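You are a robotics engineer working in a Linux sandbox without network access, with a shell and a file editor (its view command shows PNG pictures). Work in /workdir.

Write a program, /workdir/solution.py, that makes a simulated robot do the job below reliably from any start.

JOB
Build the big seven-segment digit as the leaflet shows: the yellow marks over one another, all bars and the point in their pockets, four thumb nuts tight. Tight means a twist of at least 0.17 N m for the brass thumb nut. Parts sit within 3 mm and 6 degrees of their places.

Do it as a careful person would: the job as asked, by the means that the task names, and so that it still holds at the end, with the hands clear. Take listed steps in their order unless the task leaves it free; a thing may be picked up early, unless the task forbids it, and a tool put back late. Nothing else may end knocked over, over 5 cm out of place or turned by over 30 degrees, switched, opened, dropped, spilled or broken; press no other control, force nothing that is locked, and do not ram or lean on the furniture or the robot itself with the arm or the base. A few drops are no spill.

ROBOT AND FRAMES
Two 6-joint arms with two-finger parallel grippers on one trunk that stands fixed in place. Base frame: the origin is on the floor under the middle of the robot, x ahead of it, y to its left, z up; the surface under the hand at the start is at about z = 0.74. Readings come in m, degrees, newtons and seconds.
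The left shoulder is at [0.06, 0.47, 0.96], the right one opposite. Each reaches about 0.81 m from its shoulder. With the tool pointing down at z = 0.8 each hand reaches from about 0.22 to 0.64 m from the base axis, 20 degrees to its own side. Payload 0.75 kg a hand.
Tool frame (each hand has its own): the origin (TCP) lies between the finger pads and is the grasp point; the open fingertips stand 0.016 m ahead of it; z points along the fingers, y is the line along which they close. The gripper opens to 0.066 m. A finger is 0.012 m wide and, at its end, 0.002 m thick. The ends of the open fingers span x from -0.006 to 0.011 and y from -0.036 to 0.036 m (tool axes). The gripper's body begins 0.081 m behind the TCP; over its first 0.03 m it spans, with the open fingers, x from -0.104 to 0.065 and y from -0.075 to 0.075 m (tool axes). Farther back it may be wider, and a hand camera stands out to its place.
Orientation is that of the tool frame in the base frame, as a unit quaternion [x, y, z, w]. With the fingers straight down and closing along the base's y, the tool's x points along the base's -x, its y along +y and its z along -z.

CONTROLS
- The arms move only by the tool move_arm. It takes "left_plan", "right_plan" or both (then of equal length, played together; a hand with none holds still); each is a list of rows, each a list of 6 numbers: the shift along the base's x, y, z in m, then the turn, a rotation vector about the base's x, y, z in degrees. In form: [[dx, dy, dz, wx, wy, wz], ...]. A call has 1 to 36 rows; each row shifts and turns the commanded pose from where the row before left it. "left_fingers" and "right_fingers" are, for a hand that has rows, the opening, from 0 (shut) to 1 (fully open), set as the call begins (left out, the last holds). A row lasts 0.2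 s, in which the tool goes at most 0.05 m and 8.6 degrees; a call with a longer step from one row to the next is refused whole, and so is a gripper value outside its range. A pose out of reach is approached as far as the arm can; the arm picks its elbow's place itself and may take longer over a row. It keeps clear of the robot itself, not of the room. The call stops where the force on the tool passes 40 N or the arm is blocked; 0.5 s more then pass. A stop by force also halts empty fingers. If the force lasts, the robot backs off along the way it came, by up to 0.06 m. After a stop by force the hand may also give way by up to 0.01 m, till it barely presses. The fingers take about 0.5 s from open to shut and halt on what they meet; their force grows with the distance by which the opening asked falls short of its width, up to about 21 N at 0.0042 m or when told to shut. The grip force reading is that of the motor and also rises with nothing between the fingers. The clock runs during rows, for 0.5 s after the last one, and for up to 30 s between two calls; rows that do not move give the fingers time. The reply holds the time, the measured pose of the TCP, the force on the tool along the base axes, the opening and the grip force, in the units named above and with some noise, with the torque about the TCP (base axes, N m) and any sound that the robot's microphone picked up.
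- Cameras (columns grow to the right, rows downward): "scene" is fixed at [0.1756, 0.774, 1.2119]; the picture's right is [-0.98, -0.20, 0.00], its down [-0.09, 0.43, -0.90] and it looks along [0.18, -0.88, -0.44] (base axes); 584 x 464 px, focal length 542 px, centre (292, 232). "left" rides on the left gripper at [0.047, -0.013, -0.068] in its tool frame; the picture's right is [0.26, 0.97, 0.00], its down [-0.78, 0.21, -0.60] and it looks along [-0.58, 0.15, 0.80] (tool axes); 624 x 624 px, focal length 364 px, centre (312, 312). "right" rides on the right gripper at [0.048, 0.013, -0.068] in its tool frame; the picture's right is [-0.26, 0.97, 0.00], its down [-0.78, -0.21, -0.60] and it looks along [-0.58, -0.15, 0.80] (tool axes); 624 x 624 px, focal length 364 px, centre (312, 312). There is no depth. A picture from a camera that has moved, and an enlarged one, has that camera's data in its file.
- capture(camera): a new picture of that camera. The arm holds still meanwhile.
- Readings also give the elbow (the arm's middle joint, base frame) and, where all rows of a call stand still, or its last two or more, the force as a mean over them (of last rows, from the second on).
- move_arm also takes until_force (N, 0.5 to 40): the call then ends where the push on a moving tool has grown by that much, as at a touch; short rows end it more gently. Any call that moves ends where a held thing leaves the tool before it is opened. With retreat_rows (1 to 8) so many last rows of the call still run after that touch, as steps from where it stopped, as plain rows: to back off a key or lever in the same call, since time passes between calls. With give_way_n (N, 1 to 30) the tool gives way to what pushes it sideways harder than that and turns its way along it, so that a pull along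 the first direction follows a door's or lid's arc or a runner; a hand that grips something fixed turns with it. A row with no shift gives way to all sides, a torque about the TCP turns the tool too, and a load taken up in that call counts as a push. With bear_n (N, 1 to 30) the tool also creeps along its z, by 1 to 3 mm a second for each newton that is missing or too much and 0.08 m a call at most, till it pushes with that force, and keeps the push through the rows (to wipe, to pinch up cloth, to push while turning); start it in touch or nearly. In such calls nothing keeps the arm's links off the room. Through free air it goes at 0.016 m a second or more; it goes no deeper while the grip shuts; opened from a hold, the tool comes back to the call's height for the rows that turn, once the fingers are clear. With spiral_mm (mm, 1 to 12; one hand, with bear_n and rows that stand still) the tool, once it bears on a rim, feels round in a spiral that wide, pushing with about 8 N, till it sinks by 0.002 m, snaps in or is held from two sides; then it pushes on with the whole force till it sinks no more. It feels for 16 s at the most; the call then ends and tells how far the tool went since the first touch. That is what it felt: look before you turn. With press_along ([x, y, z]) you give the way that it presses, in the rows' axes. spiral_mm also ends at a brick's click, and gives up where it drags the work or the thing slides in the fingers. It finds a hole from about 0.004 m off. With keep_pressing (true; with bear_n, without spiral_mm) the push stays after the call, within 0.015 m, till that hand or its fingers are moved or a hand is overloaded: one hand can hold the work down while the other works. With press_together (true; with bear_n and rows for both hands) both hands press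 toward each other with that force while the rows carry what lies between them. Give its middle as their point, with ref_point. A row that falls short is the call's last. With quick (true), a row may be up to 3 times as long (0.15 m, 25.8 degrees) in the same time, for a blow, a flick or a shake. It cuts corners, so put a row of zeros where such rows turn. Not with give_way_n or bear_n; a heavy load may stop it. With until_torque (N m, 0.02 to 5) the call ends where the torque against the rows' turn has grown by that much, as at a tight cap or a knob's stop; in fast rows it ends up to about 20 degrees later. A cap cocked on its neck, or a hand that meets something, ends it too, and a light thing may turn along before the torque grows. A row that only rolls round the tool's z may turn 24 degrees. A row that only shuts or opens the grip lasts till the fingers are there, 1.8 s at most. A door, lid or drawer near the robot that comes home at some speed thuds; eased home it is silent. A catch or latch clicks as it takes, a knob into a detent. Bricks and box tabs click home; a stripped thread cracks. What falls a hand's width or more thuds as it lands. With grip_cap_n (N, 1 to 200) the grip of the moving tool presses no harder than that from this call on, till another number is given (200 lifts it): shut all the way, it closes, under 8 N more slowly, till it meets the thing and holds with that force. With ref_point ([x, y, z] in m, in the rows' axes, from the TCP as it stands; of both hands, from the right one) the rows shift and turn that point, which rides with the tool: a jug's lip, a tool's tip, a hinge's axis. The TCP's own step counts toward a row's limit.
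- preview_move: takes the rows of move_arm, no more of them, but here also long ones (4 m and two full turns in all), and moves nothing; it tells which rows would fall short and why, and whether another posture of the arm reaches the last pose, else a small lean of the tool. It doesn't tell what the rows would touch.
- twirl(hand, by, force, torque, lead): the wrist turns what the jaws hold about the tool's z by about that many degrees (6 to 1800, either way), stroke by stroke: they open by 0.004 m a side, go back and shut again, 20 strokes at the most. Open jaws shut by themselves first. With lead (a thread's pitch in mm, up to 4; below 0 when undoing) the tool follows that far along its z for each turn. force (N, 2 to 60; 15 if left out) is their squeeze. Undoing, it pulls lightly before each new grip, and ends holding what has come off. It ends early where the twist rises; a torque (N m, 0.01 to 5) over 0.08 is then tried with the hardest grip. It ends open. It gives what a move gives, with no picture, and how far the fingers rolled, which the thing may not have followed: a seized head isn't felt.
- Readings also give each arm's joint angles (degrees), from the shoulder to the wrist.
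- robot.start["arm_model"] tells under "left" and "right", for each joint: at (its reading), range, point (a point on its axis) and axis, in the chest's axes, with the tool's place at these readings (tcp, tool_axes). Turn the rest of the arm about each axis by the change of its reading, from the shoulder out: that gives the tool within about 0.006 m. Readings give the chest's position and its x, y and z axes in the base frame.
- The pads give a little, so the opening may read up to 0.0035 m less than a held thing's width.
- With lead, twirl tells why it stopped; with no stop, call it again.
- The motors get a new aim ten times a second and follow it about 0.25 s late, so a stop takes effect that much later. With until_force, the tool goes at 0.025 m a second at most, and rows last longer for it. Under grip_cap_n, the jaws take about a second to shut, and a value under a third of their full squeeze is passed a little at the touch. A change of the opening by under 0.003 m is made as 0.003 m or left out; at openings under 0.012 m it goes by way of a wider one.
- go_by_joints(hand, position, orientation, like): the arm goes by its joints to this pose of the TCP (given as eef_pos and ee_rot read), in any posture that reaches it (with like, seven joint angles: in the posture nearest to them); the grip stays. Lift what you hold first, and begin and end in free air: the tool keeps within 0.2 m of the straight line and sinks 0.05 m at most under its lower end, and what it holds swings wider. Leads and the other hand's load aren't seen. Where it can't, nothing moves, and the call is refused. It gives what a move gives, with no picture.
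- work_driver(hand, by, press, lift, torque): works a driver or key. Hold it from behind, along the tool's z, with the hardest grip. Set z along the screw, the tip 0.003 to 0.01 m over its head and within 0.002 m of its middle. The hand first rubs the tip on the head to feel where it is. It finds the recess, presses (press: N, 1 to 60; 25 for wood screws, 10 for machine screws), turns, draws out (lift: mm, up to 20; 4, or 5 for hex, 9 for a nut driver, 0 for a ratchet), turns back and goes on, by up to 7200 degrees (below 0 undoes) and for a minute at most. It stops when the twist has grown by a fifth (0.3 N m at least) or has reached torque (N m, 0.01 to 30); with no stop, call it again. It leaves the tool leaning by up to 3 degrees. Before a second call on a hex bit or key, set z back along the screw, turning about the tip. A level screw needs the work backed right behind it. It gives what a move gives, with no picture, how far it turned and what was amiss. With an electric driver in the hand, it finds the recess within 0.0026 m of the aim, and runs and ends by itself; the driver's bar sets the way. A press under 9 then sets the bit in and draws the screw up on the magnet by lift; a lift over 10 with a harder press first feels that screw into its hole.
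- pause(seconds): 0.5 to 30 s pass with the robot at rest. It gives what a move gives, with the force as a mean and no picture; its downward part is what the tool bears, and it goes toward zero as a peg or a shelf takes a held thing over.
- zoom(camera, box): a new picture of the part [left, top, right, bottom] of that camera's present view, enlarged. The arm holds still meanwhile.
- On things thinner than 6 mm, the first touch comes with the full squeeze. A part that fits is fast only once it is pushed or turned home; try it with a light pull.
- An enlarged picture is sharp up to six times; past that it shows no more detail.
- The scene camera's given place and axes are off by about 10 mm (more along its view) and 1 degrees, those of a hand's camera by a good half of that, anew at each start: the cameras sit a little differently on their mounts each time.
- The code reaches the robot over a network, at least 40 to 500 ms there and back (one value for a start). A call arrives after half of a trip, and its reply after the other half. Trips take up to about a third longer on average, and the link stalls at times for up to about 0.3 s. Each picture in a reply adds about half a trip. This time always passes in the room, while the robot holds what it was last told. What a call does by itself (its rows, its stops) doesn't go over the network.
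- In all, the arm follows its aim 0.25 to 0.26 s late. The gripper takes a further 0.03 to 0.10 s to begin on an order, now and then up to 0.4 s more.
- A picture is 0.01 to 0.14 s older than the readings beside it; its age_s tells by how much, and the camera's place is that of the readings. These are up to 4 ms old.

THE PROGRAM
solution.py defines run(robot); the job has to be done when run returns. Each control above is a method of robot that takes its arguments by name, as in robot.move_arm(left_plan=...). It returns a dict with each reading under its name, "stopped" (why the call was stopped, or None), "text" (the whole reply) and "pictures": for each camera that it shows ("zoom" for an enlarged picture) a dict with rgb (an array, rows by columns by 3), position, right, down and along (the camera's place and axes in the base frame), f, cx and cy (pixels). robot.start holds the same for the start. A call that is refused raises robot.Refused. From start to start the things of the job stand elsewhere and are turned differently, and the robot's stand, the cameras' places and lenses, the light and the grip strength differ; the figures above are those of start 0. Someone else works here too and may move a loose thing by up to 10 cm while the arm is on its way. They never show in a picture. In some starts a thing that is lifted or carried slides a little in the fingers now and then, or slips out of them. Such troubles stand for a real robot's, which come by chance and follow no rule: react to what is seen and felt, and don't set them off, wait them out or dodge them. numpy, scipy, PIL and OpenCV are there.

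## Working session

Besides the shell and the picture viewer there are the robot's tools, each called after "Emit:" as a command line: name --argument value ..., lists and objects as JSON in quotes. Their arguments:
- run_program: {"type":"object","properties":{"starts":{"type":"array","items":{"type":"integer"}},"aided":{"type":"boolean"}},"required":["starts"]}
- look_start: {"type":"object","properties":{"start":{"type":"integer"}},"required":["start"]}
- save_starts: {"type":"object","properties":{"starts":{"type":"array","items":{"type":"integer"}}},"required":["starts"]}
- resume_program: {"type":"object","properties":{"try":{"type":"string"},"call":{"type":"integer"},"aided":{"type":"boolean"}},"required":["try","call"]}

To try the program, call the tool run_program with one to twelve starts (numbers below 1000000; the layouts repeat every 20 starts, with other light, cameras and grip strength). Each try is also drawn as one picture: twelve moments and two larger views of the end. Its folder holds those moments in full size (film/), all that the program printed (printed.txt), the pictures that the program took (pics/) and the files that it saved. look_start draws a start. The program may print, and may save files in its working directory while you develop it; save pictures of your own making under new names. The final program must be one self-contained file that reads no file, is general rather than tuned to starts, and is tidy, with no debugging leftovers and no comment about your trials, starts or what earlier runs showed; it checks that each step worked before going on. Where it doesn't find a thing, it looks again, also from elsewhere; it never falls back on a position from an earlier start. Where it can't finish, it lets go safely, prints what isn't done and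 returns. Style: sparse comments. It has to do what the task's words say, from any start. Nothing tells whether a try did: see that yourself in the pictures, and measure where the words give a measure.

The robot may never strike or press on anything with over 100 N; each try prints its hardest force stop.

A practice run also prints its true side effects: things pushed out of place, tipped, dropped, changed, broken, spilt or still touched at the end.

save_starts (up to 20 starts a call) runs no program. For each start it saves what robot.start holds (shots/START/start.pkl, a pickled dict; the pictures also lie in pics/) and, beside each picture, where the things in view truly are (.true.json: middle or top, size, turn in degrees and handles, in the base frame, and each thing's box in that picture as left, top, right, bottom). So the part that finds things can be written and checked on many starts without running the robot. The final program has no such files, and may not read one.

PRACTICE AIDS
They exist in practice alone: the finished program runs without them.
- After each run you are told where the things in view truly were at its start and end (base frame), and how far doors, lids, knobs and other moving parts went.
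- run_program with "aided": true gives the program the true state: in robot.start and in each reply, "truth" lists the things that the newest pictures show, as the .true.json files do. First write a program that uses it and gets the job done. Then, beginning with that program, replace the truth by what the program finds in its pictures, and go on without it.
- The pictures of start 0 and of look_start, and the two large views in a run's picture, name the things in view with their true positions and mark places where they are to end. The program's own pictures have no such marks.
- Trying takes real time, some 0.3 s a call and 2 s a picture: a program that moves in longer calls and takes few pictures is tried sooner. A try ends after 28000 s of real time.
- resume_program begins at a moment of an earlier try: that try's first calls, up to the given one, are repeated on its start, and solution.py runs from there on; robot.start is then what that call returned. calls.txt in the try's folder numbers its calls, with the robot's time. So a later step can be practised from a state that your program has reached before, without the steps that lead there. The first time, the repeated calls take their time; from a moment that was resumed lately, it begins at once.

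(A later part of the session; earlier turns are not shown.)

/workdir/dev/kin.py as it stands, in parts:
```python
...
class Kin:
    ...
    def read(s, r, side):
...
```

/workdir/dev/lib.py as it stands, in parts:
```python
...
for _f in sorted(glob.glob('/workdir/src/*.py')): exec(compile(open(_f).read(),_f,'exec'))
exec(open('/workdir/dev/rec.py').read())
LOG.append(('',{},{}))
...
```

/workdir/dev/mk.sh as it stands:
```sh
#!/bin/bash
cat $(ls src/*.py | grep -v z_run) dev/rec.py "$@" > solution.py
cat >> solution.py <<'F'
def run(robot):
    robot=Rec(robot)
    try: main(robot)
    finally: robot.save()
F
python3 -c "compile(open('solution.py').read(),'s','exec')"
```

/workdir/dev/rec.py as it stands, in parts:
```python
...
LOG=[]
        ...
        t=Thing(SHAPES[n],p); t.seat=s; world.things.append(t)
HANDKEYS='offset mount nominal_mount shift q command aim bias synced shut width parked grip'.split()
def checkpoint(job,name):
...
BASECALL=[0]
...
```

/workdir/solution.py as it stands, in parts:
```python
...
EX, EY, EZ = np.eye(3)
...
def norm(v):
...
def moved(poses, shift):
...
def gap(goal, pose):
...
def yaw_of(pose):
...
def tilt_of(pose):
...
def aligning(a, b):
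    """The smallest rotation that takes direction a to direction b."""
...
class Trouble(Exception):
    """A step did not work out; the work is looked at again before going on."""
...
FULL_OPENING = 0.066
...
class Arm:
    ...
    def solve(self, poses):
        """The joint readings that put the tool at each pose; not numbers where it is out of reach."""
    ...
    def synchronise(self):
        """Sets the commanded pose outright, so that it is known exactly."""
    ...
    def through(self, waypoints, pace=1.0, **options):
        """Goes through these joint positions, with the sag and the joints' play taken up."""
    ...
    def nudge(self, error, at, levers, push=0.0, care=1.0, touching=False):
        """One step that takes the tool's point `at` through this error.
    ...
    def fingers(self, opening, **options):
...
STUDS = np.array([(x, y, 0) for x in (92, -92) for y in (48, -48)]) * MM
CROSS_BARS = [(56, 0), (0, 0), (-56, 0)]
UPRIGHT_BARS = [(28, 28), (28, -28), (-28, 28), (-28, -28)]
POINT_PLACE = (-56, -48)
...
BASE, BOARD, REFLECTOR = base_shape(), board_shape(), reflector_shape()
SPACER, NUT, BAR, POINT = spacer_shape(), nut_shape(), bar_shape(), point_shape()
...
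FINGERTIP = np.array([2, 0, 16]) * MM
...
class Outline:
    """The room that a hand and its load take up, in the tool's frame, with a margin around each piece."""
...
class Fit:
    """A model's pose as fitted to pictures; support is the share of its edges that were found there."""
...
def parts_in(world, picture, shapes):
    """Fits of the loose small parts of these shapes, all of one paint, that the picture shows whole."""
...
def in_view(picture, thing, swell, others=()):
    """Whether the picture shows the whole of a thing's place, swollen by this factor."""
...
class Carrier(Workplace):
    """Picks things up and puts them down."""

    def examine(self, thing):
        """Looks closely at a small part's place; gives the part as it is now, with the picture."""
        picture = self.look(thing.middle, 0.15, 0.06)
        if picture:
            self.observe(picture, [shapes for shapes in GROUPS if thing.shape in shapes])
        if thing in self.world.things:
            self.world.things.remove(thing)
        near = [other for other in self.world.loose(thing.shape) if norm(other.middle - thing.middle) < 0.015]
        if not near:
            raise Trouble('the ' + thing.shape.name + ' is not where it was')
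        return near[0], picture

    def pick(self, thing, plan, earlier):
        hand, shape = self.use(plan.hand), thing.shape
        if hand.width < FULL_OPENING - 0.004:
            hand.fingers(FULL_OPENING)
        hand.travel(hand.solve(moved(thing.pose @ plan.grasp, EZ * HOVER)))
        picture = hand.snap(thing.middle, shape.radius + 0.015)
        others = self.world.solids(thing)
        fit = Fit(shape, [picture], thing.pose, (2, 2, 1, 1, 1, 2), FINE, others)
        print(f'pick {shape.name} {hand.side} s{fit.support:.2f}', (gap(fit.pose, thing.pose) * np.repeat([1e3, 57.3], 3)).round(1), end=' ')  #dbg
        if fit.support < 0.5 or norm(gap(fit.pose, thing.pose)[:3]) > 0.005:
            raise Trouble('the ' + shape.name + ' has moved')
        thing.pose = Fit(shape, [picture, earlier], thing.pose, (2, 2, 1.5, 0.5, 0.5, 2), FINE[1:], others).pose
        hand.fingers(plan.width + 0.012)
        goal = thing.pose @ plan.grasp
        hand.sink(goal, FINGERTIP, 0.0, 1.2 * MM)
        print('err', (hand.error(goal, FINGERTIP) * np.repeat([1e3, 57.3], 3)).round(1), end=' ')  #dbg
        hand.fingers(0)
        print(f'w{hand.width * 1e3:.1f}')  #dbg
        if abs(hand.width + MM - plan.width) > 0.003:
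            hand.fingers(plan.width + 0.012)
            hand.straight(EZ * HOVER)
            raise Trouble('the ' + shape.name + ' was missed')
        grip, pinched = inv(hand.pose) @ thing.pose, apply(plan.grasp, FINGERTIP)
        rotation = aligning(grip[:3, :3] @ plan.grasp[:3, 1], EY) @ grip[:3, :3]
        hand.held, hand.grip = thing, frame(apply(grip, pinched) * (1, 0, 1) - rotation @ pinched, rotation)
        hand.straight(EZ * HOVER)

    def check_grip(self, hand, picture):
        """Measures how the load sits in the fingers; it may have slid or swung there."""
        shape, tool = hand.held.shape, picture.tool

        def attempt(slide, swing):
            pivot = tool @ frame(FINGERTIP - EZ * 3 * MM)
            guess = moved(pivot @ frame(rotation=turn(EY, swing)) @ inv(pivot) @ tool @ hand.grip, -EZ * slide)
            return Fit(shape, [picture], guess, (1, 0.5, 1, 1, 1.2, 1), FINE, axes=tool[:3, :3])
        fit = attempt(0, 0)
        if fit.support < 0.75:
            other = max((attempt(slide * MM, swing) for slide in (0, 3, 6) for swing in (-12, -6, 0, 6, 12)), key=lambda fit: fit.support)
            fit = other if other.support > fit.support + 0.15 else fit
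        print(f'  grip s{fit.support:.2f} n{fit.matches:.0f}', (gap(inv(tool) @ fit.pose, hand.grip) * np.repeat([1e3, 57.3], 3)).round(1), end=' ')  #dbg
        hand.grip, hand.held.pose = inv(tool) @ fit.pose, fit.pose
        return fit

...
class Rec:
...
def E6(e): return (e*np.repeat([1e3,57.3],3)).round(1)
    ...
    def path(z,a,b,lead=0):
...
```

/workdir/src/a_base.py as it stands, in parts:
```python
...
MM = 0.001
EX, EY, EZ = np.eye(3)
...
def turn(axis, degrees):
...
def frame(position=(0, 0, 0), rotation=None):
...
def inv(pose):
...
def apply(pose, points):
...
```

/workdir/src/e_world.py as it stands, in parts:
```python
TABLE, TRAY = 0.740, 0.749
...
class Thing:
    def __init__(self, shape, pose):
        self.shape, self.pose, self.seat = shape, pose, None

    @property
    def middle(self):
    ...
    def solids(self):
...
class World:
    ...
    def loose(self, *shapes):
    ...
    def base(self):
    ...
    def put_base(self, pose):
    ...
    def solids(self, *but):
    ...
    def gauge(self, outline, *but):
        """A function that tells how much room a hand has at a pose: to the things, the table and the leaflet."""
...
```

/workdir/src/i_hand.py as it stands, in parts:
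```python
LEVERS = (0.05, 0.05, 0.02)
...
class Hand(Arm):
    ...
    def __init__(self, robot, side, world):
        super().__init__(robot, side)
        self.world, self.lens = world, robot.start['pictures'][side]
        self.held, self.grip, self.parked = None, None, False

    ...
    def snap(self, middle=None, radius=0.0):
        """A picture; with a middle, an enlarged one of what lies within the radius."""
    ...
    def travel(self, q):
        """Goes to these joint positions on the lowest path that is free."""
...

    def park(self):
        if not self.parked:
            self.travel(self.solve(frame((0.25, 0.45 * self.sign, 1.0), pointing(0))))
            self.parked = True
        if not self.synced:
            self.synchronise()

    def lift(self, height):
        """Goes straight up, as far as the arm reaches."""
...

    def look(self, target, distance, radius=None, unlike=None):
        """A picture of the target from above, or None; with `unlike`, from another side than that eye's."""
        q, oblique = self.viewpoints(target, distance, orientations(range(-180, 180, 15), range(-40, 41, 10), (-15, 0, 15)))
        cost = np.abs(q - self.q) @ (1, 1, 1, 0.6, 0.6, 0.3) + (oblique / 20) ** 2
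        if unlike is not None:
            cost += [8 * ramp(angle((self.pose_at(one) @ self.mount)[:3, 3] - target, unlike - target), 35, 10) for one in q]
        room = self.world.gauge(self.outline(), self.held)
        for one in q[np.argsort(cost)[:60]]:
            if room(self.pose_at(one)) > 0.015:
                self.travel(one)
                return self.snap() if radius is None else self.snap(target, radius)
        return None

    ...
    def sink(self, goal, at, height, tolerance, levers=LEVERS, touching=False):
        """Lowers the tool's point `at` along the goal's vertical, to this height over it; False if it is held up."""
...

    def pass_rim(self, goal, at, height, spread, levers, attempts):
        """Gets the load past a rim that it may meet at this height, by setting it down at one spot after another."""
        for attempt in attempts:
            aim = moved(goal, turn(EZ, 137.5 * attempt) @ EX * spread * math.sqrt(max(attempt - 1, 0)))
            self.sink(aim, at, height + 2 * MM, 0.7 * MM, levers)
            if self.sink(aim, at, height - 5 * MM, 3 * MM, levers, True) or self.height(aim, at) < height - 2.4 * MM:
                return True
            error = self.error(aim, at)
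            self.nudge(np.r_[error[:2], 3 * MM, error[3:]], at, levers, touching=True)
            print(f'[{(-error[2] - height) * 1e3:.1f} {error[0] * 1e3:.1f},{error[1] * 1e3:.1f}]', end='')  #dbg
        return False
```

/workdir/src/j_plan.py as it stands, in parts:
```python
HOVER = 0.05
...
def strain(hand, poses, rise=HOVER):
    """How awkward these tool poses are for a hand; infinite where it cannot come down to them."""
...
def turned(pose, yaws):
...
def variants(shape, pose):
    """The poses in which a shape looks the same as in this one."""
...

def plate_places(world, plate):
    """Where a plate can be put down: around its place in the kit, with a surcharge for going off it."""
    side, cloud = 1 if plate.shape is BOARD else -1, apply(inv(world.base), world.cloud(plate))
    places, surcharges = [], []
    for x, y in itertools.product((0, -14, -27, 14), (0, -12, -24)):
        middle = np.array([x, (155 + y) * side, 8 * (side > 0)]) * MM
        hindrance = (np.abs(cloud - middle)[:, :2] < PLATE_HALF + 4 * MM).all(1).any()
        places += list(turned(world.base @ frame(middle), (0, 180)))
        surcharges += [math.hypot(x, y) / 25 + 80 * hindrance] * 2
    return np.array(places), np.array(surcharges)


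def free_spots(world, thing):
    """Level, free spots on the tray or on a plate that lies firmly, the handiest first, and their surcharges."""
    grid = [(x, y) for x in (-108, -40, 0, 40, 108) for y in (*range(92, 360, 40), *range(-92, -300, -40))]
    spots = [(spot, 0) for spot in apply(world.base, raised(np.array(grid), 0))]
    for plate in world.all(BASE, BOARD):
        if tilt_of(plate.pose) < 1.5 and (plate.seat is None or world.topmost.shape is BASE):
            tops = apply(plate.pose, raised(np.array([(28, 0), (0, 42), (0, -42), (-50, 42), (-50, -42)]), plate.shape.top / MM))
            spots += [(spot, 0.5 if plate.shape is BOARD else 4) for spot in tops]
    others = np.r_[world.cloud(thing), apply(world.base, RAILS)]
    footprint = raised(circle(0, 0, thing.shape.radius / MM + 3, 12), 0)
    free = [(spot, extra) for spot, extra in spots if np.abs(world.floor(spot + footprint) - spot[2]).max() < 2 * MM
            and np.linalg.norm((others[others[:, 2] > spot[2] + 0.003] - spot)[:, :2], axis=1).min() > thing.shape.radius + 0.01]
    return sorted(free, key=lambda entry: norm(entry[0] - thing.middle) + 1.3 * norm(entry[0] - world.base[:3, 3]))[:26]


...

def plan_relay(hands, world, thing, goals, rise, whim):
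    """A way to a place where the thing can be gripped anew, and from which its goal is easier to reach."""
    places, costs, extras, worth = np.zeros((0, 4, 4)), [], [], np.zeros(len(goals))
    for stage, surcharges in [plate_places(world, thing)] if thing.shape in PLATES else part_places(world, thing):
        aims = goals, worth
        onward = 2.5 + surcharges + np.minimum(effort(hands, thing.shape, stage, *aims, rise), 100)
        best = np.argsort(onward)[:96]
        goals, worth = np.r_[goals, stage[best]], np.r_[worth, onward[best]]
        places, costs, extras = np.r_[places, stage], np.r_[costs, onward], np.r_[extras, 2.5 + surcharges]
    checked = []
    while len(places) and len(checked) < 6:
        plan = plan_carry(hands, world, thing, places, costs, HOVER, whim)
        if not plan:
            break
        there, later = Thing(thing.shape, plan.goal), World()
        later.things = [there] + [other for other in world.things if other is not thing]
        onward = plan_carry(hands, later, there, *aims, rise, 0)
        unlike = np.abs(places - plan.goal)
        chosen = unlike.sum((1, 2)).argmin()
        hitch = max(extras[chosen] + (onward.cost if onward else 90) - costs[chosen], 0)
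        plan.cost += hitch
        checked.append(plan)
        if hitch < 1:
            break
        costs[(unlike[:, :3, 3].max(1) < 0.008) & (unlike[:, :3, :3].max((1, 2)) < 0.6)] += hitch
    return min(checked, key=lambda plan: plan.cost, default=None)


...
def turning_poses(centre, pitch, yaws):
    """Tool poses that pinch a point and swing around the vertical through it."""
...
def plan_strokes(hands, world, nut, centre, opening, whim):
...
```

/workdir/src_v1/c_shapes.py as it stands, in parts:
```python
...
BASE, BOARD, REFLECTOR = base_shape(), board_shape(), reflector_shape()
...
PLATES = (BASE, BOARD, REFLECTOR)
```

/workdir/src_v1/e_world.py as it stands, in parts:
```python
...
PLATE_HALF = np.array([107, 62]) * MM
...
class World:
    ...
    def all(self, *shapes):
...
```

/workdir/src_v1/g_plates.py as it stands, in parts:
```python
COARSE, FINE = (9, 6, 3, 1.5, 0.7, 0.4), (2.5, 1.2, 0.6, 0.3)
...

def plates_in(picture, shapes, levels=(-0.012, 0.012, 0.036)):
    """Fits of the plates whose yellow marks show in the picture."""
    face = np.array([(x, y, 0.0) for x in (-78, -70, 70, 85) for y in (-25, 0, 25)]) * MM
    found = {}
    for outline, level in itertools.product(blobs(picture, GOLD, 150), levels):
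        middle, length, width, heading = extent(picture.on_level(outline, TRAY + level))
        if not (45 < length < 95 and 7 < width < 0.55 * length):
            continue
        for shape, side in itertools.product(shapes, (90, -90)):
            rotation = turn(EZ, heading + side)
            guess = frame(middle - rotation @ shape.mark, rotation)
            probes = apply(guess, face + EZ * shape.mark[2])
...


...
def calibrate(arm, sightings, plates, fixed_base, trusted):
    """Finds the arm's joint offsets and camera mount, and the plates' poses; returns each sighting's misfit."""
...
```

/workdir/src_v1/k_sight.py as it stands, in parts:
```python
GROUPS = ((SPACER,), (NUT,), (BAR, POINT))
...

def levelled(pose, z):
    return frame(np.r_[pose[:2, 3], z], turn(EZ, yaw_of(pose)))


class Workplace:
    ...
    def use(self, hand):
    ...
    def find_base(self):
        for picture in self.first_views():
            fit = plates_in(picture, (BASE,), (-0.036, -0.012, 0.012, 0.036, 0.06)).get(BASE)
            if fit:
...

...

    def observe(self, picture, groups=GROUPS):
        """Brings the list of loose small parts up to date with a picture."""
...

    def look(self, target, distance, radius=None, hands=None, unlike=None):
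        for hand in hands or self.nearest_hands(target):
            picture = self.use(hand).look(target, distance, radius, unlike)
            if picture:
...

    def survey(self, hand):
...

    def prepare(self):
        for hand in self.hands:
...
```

```bash
cd /workdir && python3 - <<'E'
s=open('src/j_plan.py').read()
a=s.index('def plate_places('); b=s.index('def free_spots(')
s=s[:a]+'''def plate_places(world, plate):
    """Where a plate can be put down: around its place in the kit, with a surcharge for going off it."""
    side, cloud = 1 if plate.shape is BOARD else -1, world.cloud(plate)
    places, surcharges = [], []
    for x, y, yaw in itertools.product((0, -13, -26, 13), (0, -13, -24), (0, -7, 7)):
        place = world.base @ frame(np.array([x, (155 + y) * side, 8 * (side > 0)]) * MM, turn(EZ, yaw))
        hindrance = (np.abs(apply(inv(place), cloud))[:, :2] < PLATE_HALF + 4 * MM).all(1).any()
        places += list(turned(place, (0, 180)))
        surcharges += [math.hypot(x, y, 2 * yaw) / 25 + 80 * hindrance] * 2
    return np.array(places), np.array(surcharges)


'''+s[b:]
s=s.replace("""        costs[(unlike[:, :3, 3].max(1) < 0.008) & (unlike[:, :3, :3].max((1, 2)) < 0.6)] += hitch""","""        costs[(unlike[:, :3, 3].max(1) < 0.008) & (unlike[:, :3, :3].max((1, 2)) < (0.1 if thing.shape in PLATES else 0.6))] += hitch""").replace("len(checked) < 6","len(checked) < 10")
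open('src/j_plan.py','w').write(s)
E
cd dev; timeout 570 python3 p2.py 110
```

```text
012_start110 [ 0.54 -0.08]
  sp 1 l10.5/15,15@-20,121>r6.6/45,45 l5.2/15,15@-70,116>r1.8/30,30 l1.0/23,22 l4.6/15,15@-70,116>r1.1/22,22
  sp 0 l10.4/7,8@-70,116>r7.1/45,45 l5.0/7,8@-70,116>r1.8/30,30 l1.0/22,22 l4.4/7,8@-70,116>r1.1/22,22
   lamp board l7.8/8,7@-26,142>r3.9/38,38   reflector r1.8/15,15
  bars r7.2/44,45 r1.1/22,23 r0.7/2,0 r2.4/30,30 r0.9/15,15 r1.2/15,15 r0.8/7,8 r0.1/8,7 
  nut 55 l11.5/17,38@-39,132>l7.1/15,15@-107,132>r4.2/45,45 l9.4/17,38@-39,132>l4.7/15,15@-107,132>r1.8/30,30 l1.7/17,37 l2.1/10,45
  strokes r -45.0 45 15 | r -37.5 90 38 | r 0.0 300 142 | r 0.0 300 142 | 
```

```bash
cd /workdir && python3 - <<'E'
def sub(f,a,b):
    s=open(f).read(); assert a in s,(f,a); open(f,'w').write(s.replace(a,b,1))
sub('src/i_hand.py','''    def pass_rim(''','''    def settle(self, goal, at, tolerance):
        for _ in range(4):
            error = self.error(goal, at)
            if norm(error[:3] * (1, 1, 0.7)) < tolerance:
                break
            self.nudge(error, at, LEVERS, care=0.5)

    def pass_rim(''')
sub('src/g_plates.py',"levels=(-0.012, 0.012, 0.036)","levels=(-0.012, 0.012, 0.036, 0.06)")
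sub('src/k_sight.py',"fit = plates_in(picture, (BASE,), (-0.036, -0.012, 0.012, 0.036, 0.06)).get(BASE)","fit = plates_in(picture, (BASE,), (-0.036, -0.012, 0.012, 0.036, 0.06)).get(BASE)")
sub('src/k_sight.py','''

def levelled(''','''SEARCH_GRID = [(x, y, 0) for x in (-0.08, 0.06, 0.18) for y in (-0.41, -0.28, -0.14, 0, 0.14, 0.28, 0.41)]


def kin(shape):
    return next((shapes for shapes in GROUPS if shape in shapes), (shape,))


def levelled(''')
s=open('src/k_sight.py').read()
a=s.index('    def observe('); b=s.index('    def look(')
s=s[:a]+'''    def plate_in(self, picture, shape):
        """A plate's pose, found by its mark or else near where it was; None if the picture does not show it."""
        marked = list(plates_in(picture, (shape,)).values())
        for guess in marked + self.world.all(shape):
            fit = Fit(shape, [picture], guess.pose, (6, 6, 4, 2, 2, 3), COARSE[1:], self.world.solids(*self.world.all(shape)))
            if fit.support > 0.7 and fit.matches > 70:
                return fit.pose
        return None

    def observe(self, picture, groups=GROUPS):
        """Brings the list of loose things up to date with a picture."""
        world = self.world
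        carried = [hand.held for hand in self.hands]
        for shapes in groups:
            if shapes[0] in PLATES:
                found = [Thing(shapes[0], pose) for pose in [self.plate_in(picture, shapes[0])] if pose is not None]
            else:
                found = [Thing(fit.shape, fit.pose) for fit in parts_in(world, picture, shapes)]
            for old in world.loose(*shapes):
                replaced = any(new.shape in PLATES or norm(new.middle - old.middle) < 0.012 for new in found)
                if old not in carried and (replaced or in_view(picture, old, 1.6, world.solids(old))):
                    world.things.remove(old)
            world.things += found

'''+s[b:]
a=s.index('    def prepare(')
s=s[:a]+'''    def search(self, shape, near, wanted, views):
        """Looks around a place, and ever farther from it, till so many loose things of this shape are known."""
        spots = [near] + sorted(apply(self.world.base, SEARCH_GRID), key=lambda spot: norm(spot - near))
        for spot, distance in [(spot, distance) for distance in (0.28, 0.19) for spot in spots][:views]:
            if len(self.world.loose(shape)) >= wanted:
                return
            picture = self.look(spot, distance)
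            if picture:
                self.observe(picture, [kin(shape)])

    def check_base(self, picture):
        """Measures the place of what is built so far, if the picture shows enough of it."""
        world, plate = self.world, self.world.topmost
        others = world.solids(*[thing for thing in world.all(*PLATES, SPACER) if thing.seat is not None and plate.shape is not BASE], plate)
        fit = Fit(plate.shape, [picture], levelled(world.base, TRAY) @ plate.seat, (1.5, 1.5, 0.4, 0.15, 0.15, 0.4), FINE, others)
        print(f'base s{fit.support:.2f} n{fit.matches:.0f}', E6(gap(fit.pose, plate.pose)), end=' ')  #dbg
        if fit.support > 0.6 and fit.matches > 25:
            world.put_base(fit.pose @ inv(plate.seat))
        elif fit.support < 0.4 and fit.matches > 80 * fit.support > 0:
            raise Trouble('the base has moved')

    def relocate_base(self):
        plate = self.world.topmost
        for distance in (0.26, 0.33, 0.2):
            picture = self.look(plate.middle, distance)
            pose = picture and self.plate_in(picture, plate.shape)
            if pose is not None:
                self.world.put_base(levelled(pose @ inv(plate.seat), TRAY))
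                return self.check_base(picture)
        raise Trouble('the base is nowhere to be seen')

    def prepare(self):
        for hand in self.hands:
            hand.synchronise()
        if not self.world.things:
            self.find_base()
        for hand in self.hands:
            if not hand.calibrated:
                self.calibrate(hand)
                hand.calibrated = True
            self.survey(hand)
'''
open('src/k_sight.py','w').write(s)
sub('src/i_hand.py',"self.held, self.grip, self.parked = None, None, False","self.held, self.grip, self.parked, self.calibrated = None, None, False, False")
E
cat > src/l_carry.py <<'E'


# Per shape: the rims that it may meet, as heights over its seat, and how far apart it tries them.
RIMS = {SPACER: [(56, 0.6), (42.7, 0.25)], BOARD: [(36, 0.6), (22.7, 0.25)], REFLECTOR: [(33.6, 0.6), (20.3, 0.25)],
        BAR: [(10, 0.6)], POINT: [(10, 0.6)], NUT: [(7.5, 0.6)]}
SHAPE_LEVERS = {BAR: (0.04, 0.04, 0.03), BOARD: (0.06, 0.1, 0.1), REFLECTOR: (0.06, 0.1, 0.1)}


def hover_of(shape):
    return (RIMS[shape][0][0] + 24) * MM


class Carrier(Workplace):
    """Picks things up and puts them down."""

    def examine(self, thing):
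        """Looks closely at a thing's place; gives the thing as it lies now, with the picture."""
        large = thing.shape in PLATES
        picture = self.look(thing.middle, 0.26) if large else self.look(thing.middle, 0.15, 0.06)
        if picture:
            self.observe(picture, [kin(thing.shape)])
        if thing in self.world.things:
            self.world.things.remove(thing)
        near = [other for other in self.world.loose(thing.shape) if large or norm(other.middle - thing.middle) < 0.015]
        if not near:
            raise Trouble('the ' + thing.shape.name + ' is not where it was')
        return near[0], picture

    def pick(self, thing, plan, earlier):
        hand, shape = self.use(plan.hand), thing.shape
        hand.open_wide()
        hand.travel(hand.solve(moved(thing.pose @ plan.grasp, EZ * HOVER)))
        picture = hand.snap(thing.middle, shape.radius + 0.015)
        others = self.world.solids(thing)
        fit = Fit(shape, [picture], thing.pose, (2, 2, 1, 1, 1, 2), FINE, others)
        print(f'pick s{fit.support:.2f}', E6(gap(fit.pose, thing.pose)), end=' ')  #dbg
        if fit.support < 0.5 or norm(gap(fit.pose, thing.pose)[:3]) > 0.005:
            self.world.things.remove(thing)
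            raise Trouble('the ' + shape.name + ' has moved')
        thing.pose = Fit(shape, [picture, earlier], thing.pose, (2, 2, 1.5, 0.5, 0.5, 2), FINE[1:], others).pose
        hand.fingers(plan.width + 0.012)
        goal = thing.pose @ plan.grasp
        hand.sink(goal, FINGERTIP, 0.0, 1.2 * MM)
        print('err', E6(hand.error(goal, FINGERTIP)), end=' ')  #dbg
        if hand.height(goal, FINGERTIP) > 3.5 * MM:
            raise Trouble('the fingers met something above the ' + shape.name)
        hand.fingers(0)
        print(f'w{hand.width * 1e3:.1f}/{hand.squeeze:.0f}')  #dbg
        if abs(hand.width + MM - plan.width) > 0.003:
            raise Trouble('the ' + shape.name + ' was missed')
        grip, pinched = inv(hand.pose) @ thing.pose, apply(plan.grasp, FINGERTIP)
        rotation = aligning(grip[:3, :3] @ plan.grasp[:3, 1], EY) @ grip[:3, :3]
        hand.held, hand.grip = thing, frame(apply(grip, pinched) * (1, 0, 1) - rotation @ pinched, rotation)
        hand.lift(HOVER)
        if shape in PLATES:
            self.check_grip(hand)

    def check_grip(self, hand):
        """Measures how the load sits in the fingers, where it may have slid or swung; gives the picture."""
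        thing = hand.held
        if hand.width < 0.006:
            raise Trouble('the ' + thing.shape.name + ' slipped out')
        picture, others = hand.snap(), self.world.solids(thing)
        tool = picture.tool

        def attempt(slide, swing):
            pivot = tool @ frame(FINGERTIP - EZ * 3 * MM)
            guess = moved(pivot @ frame(rotation=turn(EY, swing)) @ inv(pivot) @ tool @ hand.grip, -EZ * slide * MM)
            return Fit(thing.shape, [picture], guess, (1, 0.5, 1, 1, 1.2, 1), FINE, others, tool[:3, :3])
        fit = attempt(0, 0)
        for doubtful, swings in ((0.75, (-12, -6, 0, 6, 12)), (0.6, (-40, -30, -20, 20, 30, 40))):
            if fit.support < doubtful:
                other = max((attempt(slide, swing) for slide in (-4, 0, 3, 6) for swing in swings), key=lambda fit: fit.support)
                fit = other if other.support > fit.support + 0.15 else fit
        print(f'  grip s{fit.support:.2f} n{fit.matches:.0f}', E6(gap(inv(tool) @ fit.pose, hand.grip)), end=' ')  #dbg
        hand.grip, thing.pose = inv(tool) @ fit.pose, fit.pose
        return picture

    def aim(self, hand, seat):
        """The tool pose that puts the load on its seat, and the middle of the load's underside in the tool's frame."""
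        goal, shape = self.world.base @ seat @ inv(hand.grip), hand.held.shape
        depth = -((shape.corners - shape.middle) @ seat[2, :3]).min()
        return goal, apply(hand.grip, shape.middle) - goal[2, :3] * depth

    def lower(self, hand, seat, rims, attempt):
        """Takes the load down to its seat, past these rims; tells whether it got there."""
        thing = hand.held
        levers, large = SHAPE_LEVERS.get(thing.shape, LEVERS), thing.shape in PLATES
        for height, spread in rims:
            if not hand.pass_rim(*self.aim(hand, seat), height * MM, spread * MM, levers, range(4 * attempt, 4 * attempt + 9)):
                return False
            print('|', end='')  #dbg
            if large:
                before = hand.grip
                self.check_grip(hand)
                if norm(gap(hand.grip, before)[3:]) > np.radians(1.2):
                    return False
        goal, at = self.aim(hand, seat)
        if rims:
            hand.sink(goal, at, 0.012, 3 * MM, levers, True)
        else:
            hand.sink(goal, at, 0.004, 1.2 * MM, levers)
        hand.sink(goal, at, 0.0005, 3 * MM, levers, True)
        print('in', E6(hand.error(goal, at)), end='')  #dbg
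        self.check_grip(hand)
        error = hand.error(*self.aim(hand, seat))
        print('off', E6(error), end=' ')  #dbg
        return -error[2] < 3.2 * MM and norm(error[:2]) < 3.5 * MM and norm(error[3:5]) < np.radians(1.5 if large else 9)

    def release(self, hand, rise):
        hand.held.pose = hand.pose @ hand.grip
        hand.fingers(hand.width + 0.012)
        hand.held = None
        hand.lift(rise)

    def deliver(self, plan):
        """Brings the load to the plan's goal and lets go of it there."""
        hand, world, thing = plan.hand, self.world, plan.hand.held
        seat, rims = inv(world.base) @ plan.goal, RIMS[thing.shape] if plan.final else []
        hover = hover_of(thing.shape) if plan.final else 0.04
        for attempt in range(4):
            hand.travel(hand.solve(moved(self.aim(hand, seat)[0], EZ * hover)))
            picture = self.check_grip(hand)
            if plan.final:
                self.check_base(picture)
            goal, at = self.aim(hand, seat)
            slid = gap(inv(hand.grip), plan.grasp)
            if norm(slid[:3]) > 0.005 or norm(slid[3:]) > 0.15:
                if not np.isfinite(strain(hand, goal[None])[0]) or world.gauge(Outline(hand.width + 0.012), thing)(goal) < -MM:
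                    raise Trouble('the ' + thing.shape.name + ' has slid too far in the fingers')
            if self.lower(hand, seat, rims, attempt):
                thing.seat = seat if plan.final else None
                self.release(hand, hover if thing.shape is SPACER else HOVER)
                world.put_base(world.base)
                return
            print('\n  again', end='')  #dbg
            hand.lift(hover - hand.height(goal, at))
        raise Trouble('the ' + thing.shape.name + ' does not go down')

    def sits(self, thing, picture):
        """How well a picture bears out that a thing lies where it should."""
        fit = Fit(thing.shape, [picture], thing.pose, (0.5, 0.5, 0.5, 0.4, 0.4, 10 if thing.shape is NUT else 0.7), FINE[1:], self.world.solids(thing))
        print(f'sits s{fit.support:.2f} n{fit.matches:.0f}', E6(gap(fit.pose, thing.pose)), end=' ')  #dbg
        return fit
E
cat > src/m_nuts.py <<'E'


NUT_SEAT, THREAD_TURNS, THREAD_PITCH = 0.0545, 6, 0.001
PINCH, STROKE_OPENING = 0.008, 0.04
PINCH_POINT = EZ * (FINGERTIP[2] - 2.5 * MM)
SHORT_STROKE, TIGHT = 30, 0.2


class Tightener(Carrier):
    """Screws nuts down, stroke by stroke; a leaning hand swings around the stud."""

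    def sight_nut(self, nut, picture, spread):
        others = self.world.solids(nut)
        fit = max((Fit(NUT, [picture], guess, (spread, spread, spread, 0.3, 0.3, 8), FINE, others) for guess in turned(nut.pose, (0, 10, 20))),
                  key=lambda fit: fit.support)
        print(f'nut s{fit.support:.2f}', E6(gap(fit.pose, nut.pose))[:-1].split(' ')[:3], f'z{(fit.pose[2, 3] - TRAY) * 1e3:.1f}', end=' ')  #dbg
        if fit.support > 0.55:
            nut.pose = levelled(fit.pose, fit.pose[2, 3])
        return fit.support > 0.55

    def swing(self, strokes, centre, start, end):
        """Swings the hand from one heading to another; gives the twist that it then feels about the stud."""
        hand, yaws = strokes.hand, np.linspace(start, end, 2 + int(abs(end - start) / 7.6))[1:]
        hand.through(hand.solve(turning_poses(centre, strokes.pitch, yaws)))
        return hand.torque[2] + np.cross(hand.pose[:3, 3] - centre, hand.force)[2]

    def tighten(self, nut, whim):
        world = self.world
        low = apply(world.base, np.r_[nut.seat[:2, 3], NUT_SEAT + PINCH])
        strokes = plan_strokes(self.hands, world, nut, low, STROKE_OPENING, whim)
        if not strokes:
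            raise Trouble('no hand can turn the nut')
        hand, yaw = self.use(strokes.hand), strokes.finish
        print('strokes', hand.side, strokes.pitch, strokes.first - strokes.last, strokes.finish - strokes.last)  #dbg
        hand.fingers(STROKE_OPENING)
        hand.travel(hand.solve(turning_poses(low + EZ * 0.035, strokes.pitch, [yaw])[0]))
        picture = hand.snap()
        self.check_base(picture)
        if not self.sight_nut(nut, picture, 1.0):
            world.things.remove(nut)
            raise Trouble('the nut is not on its stud')
        hand.sink(turning_poses(apply(nut.pose, EZ * PINCH), strokes.pitch, [yaw])[0], PINCH_POINT, 0.0, 1.5 * MM)
        idle, firm, unseen = None, 0, 0
        for _ in range(160):
            free = min((THREAD_TURNS - 0.8) * 360 - nut.turned, ((nut.pose[2, 3] - TRAY - NUT_SEAT) / THREAD_PITCH + 0.3) * 360)
            span = min(strokes.first - strokes.last, free)
            span, end = (span, strokes.last) if span > SHORT_STROKE else (SHORT_STROKE, strokes.finish)
            centre = apply(nut.pose, EZ * PINCH)
            self.swing(strokes, centre, yaw, end + span)
            if idle is None and span == SHORT_STROKE:
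                idle = np.mean([[self.swing(strokes, centre, *way) for way in ((end + span, end), (end, end + span))][0] for _ in range(3)])
                print(f'idle {idle:.2f}')  #dbg
            start = turning_poses(centre, strokes.pitch, [end + span])[0]
            print('\n  ', round(nut.turned), E6(hand.error(start, PINCH_POINT)), end=' ')  #dbg
            hand.settle(start, PINCH_POINT, 1.5 * MM)
            hand.fingers(0)
            if abs(hand.width - 0.023) > 0.003:
                raise Trouble('the nut was missed')
            advance = EZ * max(min(span / 360 * THREAD_PITCH, nut.pose[2, 3] - TRAY - NUT_SEAT), 0)
            twist = self.swing(strokes, centre - advance, end + span, end)
            print(f'tw {twist:.2f} w{hand.width * 1e3:.1f}', E6(hand.error(turning_poses(centre - advance, strokes.pitch, [end])[0], PINCH_POINT)), hand.force, end=' ')  #dbg
            nut.pose, nut.turned, yaw, unseen = moved(nut.pose, -advance), nut.turned + span, end, unseen + span
            if hand.width < 0.019:
                raise Trouble('the fingers slipped off the nut')
            hand.fingers(STROKE_OPENING)
            firm = firm + 1 if idle is not None and twist - idle > TIGHT else 0
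            if unseen >= 180 or (idle is not None):
                self.sight_nut(nut, hand.snap(), 1.0)
                print([(x['yaw'], x['centre'][2]) for x in LOG[-1][2].get('truth', []) if 'nut' in x['name'] and norm(np.array(x['centre']) - nut.middle) < .03], end='')  #dbg
                unseen = 0
            if firm == 2 or nut.turned > (THREAD_TURNS + 1.5) * 360:
                break
        hand.lift(0.04)
        picture = hand.snap()
        self.check_base(picture)
        self.sight_nut(nut, picture, 1.0)
        nut.seat = frame(np.r_[nut.seat[:2, 3], NUT_SEAT], turn(EZ, yaw_of(nut.pose)))
        nut.tight = True
        print('firm', firm)  #dbg
E
cat > src/n_job.py <<'E'


class Place:
    def __init__(self, shape, x, y, z, yaw=0):
        self.shape, self.seat = shape, frame(np.array([x, y, z]) * MM, turn(EZ, yaw))


# The leaflet's steps; within a step the far places come first, while there is most room for a leaning hand.
STEPS = [
    ('the four spacers', [Place(SPACER, x, y, 12) for x, y, _ in STUDS / MM]),
    ('the lamp board', [Place(BOARD, 0, 0, 32)]),
    ('the reflector', [Place(REFLECTOR, 0, 0, 34.4)]),
    ('the cross bars', [Place(BAR, x, y, 34.4, 90) for x, y in CROSS_BARS]),
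    ('the upright bars and the point', [Place(BAR, x, y, 34.4) for x, y in UPRIGHT_BARS] + [Place(POINT, *POINT_PLACE, 34.4)]),
    ('the four tight nuts', [Place(NUT, x, y, 60.5) for x, y, _ in STUDS / MM]),
]
PATIENCE = 12


class Builder(Tightener):
    """Works through the leaflet, and takes a new look whenever something has gone wrong."""

    def __init__(self, robot):
        super().__init__(robot)
        self.setbacks, self.busy_at, self.failed_at = 0, None, []

    def occupant(self, place):
        return next((thing for thing in self.world.all(place.shape)
                     if thing.seat is not None and norm(thing.seat[:2, 3] - place.seat[:2, 3]) < 0.008), None)

    def done(self, place):
        thing = self.occupant(place)
        return thing is not None and (thing.shape is not NUT or thing.tight)

    def missing(self, shape):
        return sum(place.shape is shape and not self.occupant(place) for _, places in STEPS for place in places)

    def plan(self, thing, place, planner=plan_next):
        return planner(self.hands, self.world, thing, self.world.base @ place.seat, hover_of(thing.shape) + 0.008, self.setbacks)

    def choose(self, place):
        """The loose part that is easiest to bring to a place."""
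        def remoteness(thing):
            failures = sum(norm(spot - thing.middle) < 0.015 for spot in self.failed_at)
            return norm(thing.middle - apply(self.world.base, place.seat[:3, 3])) + 0.3 * failures
        best = np.inf, None
        for thing in sorted(self.world.loose(place.shape), key=remoteness):
            plan = self.plan(thing, place)
            best = min(best, (plan.cost + 10 * remoteness(thing) if plan else np.inf, thing), key=lambda entry: entry[0])
            if plan and plan.cost < 3.5:
                break
        if not best[1]:
            self.world.things = [thing for thing in self.world.things if thing not in self.world.loose(place.shape)]
            raise Trouble('no ' + place.shape.name + ' can be brought to its place')
        return best[1]

    def fetch(self, place):
        """Picks up a part for this place; gives the plan for it."""
        world = self.world
        if not world.loose(place.shape):
            self.search(place.shape, world.base[:3, 3] if self.busy_at is None else self.busy_at, 1, 44)
        thing = self.choose(place)
        self.busy_at = thing.middle
        thing, picture = self.examine(thing)
        plan = self.plan(thing, place)
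        if not plan:
            raise Trouble('the ' + place.shape.name + ' cannot be brought to its place')
        print(f'\n{place.shape.name}', (place.seat[:2, 3] * 1e3).round().tolist(), f'c{len(LOG) + BASECALL[0]}', plan.hand.side, 'final' if plan.final else 'relay', f'{plan.cost:.1f} tilt {tilt_of(thing.pose):.0f} {180 - tilt_of(thing.pose @ plan.grasp):.0f},{180 - tilt_of(plan.goal @ plan.grasp):.0f}', end=' ')  #dbg
        if plan.final and place.shape in PLATES:
            hand = self.use(plan.hand)
            hand.open_wide()
            hand.travel(hand.solve(moved(plan.goal @ plan.grasp, EZ * hover_of(place.shape))))
            self.check_base(hand.snap())
            plan.goal = world.base @ place.seat
        self.pick(thing, plan, picture)
        return plan

    def put_aside(self, hand, place):
        plan = self.plan(hand.held, place, plan_relay)
        if not plan:
            raise Trouble('there is no place to put the ' + hand.held.shape.name + ' down')
        self.deliver(plan)

    def advance(self, place):
        """One leg of the work on a place."""
        holders = [hand for hand in self.hands if hand.held]
        if holders:
            self.put_aside(holders[0], place)
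        elif self.occupant(place):
            self.tighten(self.occupant(place), self.setbacks)
        else:
            plan = self.fetch(place)
            thing = plan.hand.held
            self.deliver(plan)
            if plan.final:
                self.sits(thing, plan.hand.snap())

    def withdraw(self, hand):
        """Gets a hand out of whatever it was doing, straight upward."""
        if hand.held and hand.width < 0.006:
            self.world.things.remove(hand.held)
            hand.held = None
        with contextlib.suppress(Trouble):
            if hand.shut and not hand.held and hand.width > 0.006:
                hand.fingers(hand.width + 0.012)
        with contextlib.suppress(Trouble):
            hand.lift(TRAY + 0.11 - apply(hand.pose, FINGERTIP)[2])
        if not hand.synced:
            hand.synchronise()

    def recover(self, place):
        for hand in self.hands:
            self.withdraw(hand)
        if place and not any(hand.held for hand in self.hands):
            self.relocate_base()
            if self.busy_at is not None:
                self.failed_at.append(self.busy_at)
                self.search(place.shape, self.busy_at, self.missing(place.shape), 5)

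    def persist(self, action, place=None):
        """Does one thing; tells whether it went well, and if not, gets ready for another try."""
        try:
            action()
            return True
        except Trouble as trouble:
            print('\nTROUBLE', trouble, f'c{len(LOG) + BASECALL[0]}')  #dbg
            self.setbacks += 1
            if self.setbacks > PATIENCE:
                raise
            with contextlib.suppress(Trouble):
                self.recover(place)
            return False

    def fill(self, places):
        for _ in range(12 * len(places) + PATIENCE):
            waiting = [place for place in places if not self.done(place)]
            if not waiting:
                return
            place = waiting[self.setbacks // 3 % len(waiting)]
            if self.persist(lambda: self.advance(place), place) and self.done(place):
                self.setbacks = 0
        raise Trouble('the work does not get on')

    def build(self):
        while not self.persist(self.prepare):
            pass
        for number, (_, places) in enumerate(STEPS):
            checkpoint(self, f'step{number}')  #dbg
            self.fill(places)

    def finish(self):
        for hand in self.hands:
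            self.withdraw(hand)
        for hand in self.hands:
            with contextlib.suppress(Trouble):
                hand.park()
E
cat > dev/full.py <<'E'
def main(robot):
    job=Builder(robot)
    try: job.build()
    except Trouble as e: print('GAVE UP',e)
    job.finish()
    print('\nLEFT',[n for n,ps in STEPS if not all(job.done(p) for p in ps)])
E
python3 - <<'E'
def sub(f,a,b):
    s=open(f).read(); assert a in s,(f,a); open(f,'w').write(s.replace(a,b,1))
sub('src/e_world.py',"        self.shape, self.pose, self.seat = shape, pose, None\n","        self.shape, self.pose, self.seat = shape, pose, None\n        self.turned, self.tight = 0, False\n")
sub('src/i_hand.py',"    def park(self):","    def open_wide(self):\n        if self.width < FULL_OPENING - 0.004:\n            self.fingers(FULL_OPENING)\n\n    def park(self):")
sub('src/i_hand.py',"""                self.travel(one)
                return self.snap() if""","""                self.travel(one)
                return self.snap() if""")
sub('src/k_sight.py',"""            picture = self.use(hand).look(""","""            if not hand.held:
                hand.open_wide()
            picture = self.use(hand).look(""")
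sub('src/j_plan.py','''def plan_relay(hands, world, thing, goals, rise, whim):
    """A way to a place where the thing can be gripped anew, and from which its goal is easier to reach."""
''','''def plan_relay(hands, world, thing, goal, rise, whim):
    """A way to a place where the thing can be gripped anew, and from which its goal is easier to reach."""
    goals = variants(thing.shape, goal)
''')
sub('src/j_plan.py',"plan_relay(hands, world, thing, goals, rise, whim)\n    return","plan_relay(hands, world, thing, goal, rise, whim)\n    return")
sub('dev/rec.py',"parked grip","parked calibrated grip")
E
cat >> dev/rec.py <<'E'
import builtins
_OUT=open('out.txt','a') if 'Builder' in globals() and not os.path.exists('lib.py') else None
def print(*a,**k):
    if _OUT is None: return builtins.print(*a,**k)
    builtins.print(*a,**k,file=_OUT); _OUT.flush()
    if a and isinstance(a[0],str) and a[0].strip().startswith(('TROUBLE','GAVE','LEFT')): builtins.print(a[0].strip(),*a[1:])
E
dev/mk.sh dev/full.py; wc -l solution.py
```

```text
1920 solution.py
```

```bash
cd /workdir && python3 - <<'E'
def sub(f,a,b):
    s=open(f).read(); assert a in s,(f,a); open(f,'w').write(s.replace(a,b,1))
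sub('src/m_nuts.py',"            if hand.width < 0.019:","            nut.seat = inv(world.base) @ nut.pose\n            if hand.width < 0.019:")
E
dev/mk.sh dev/full.py; python3 -m pyflakes solution.py 2>/dev/null | head
```

```text
(no output)
```

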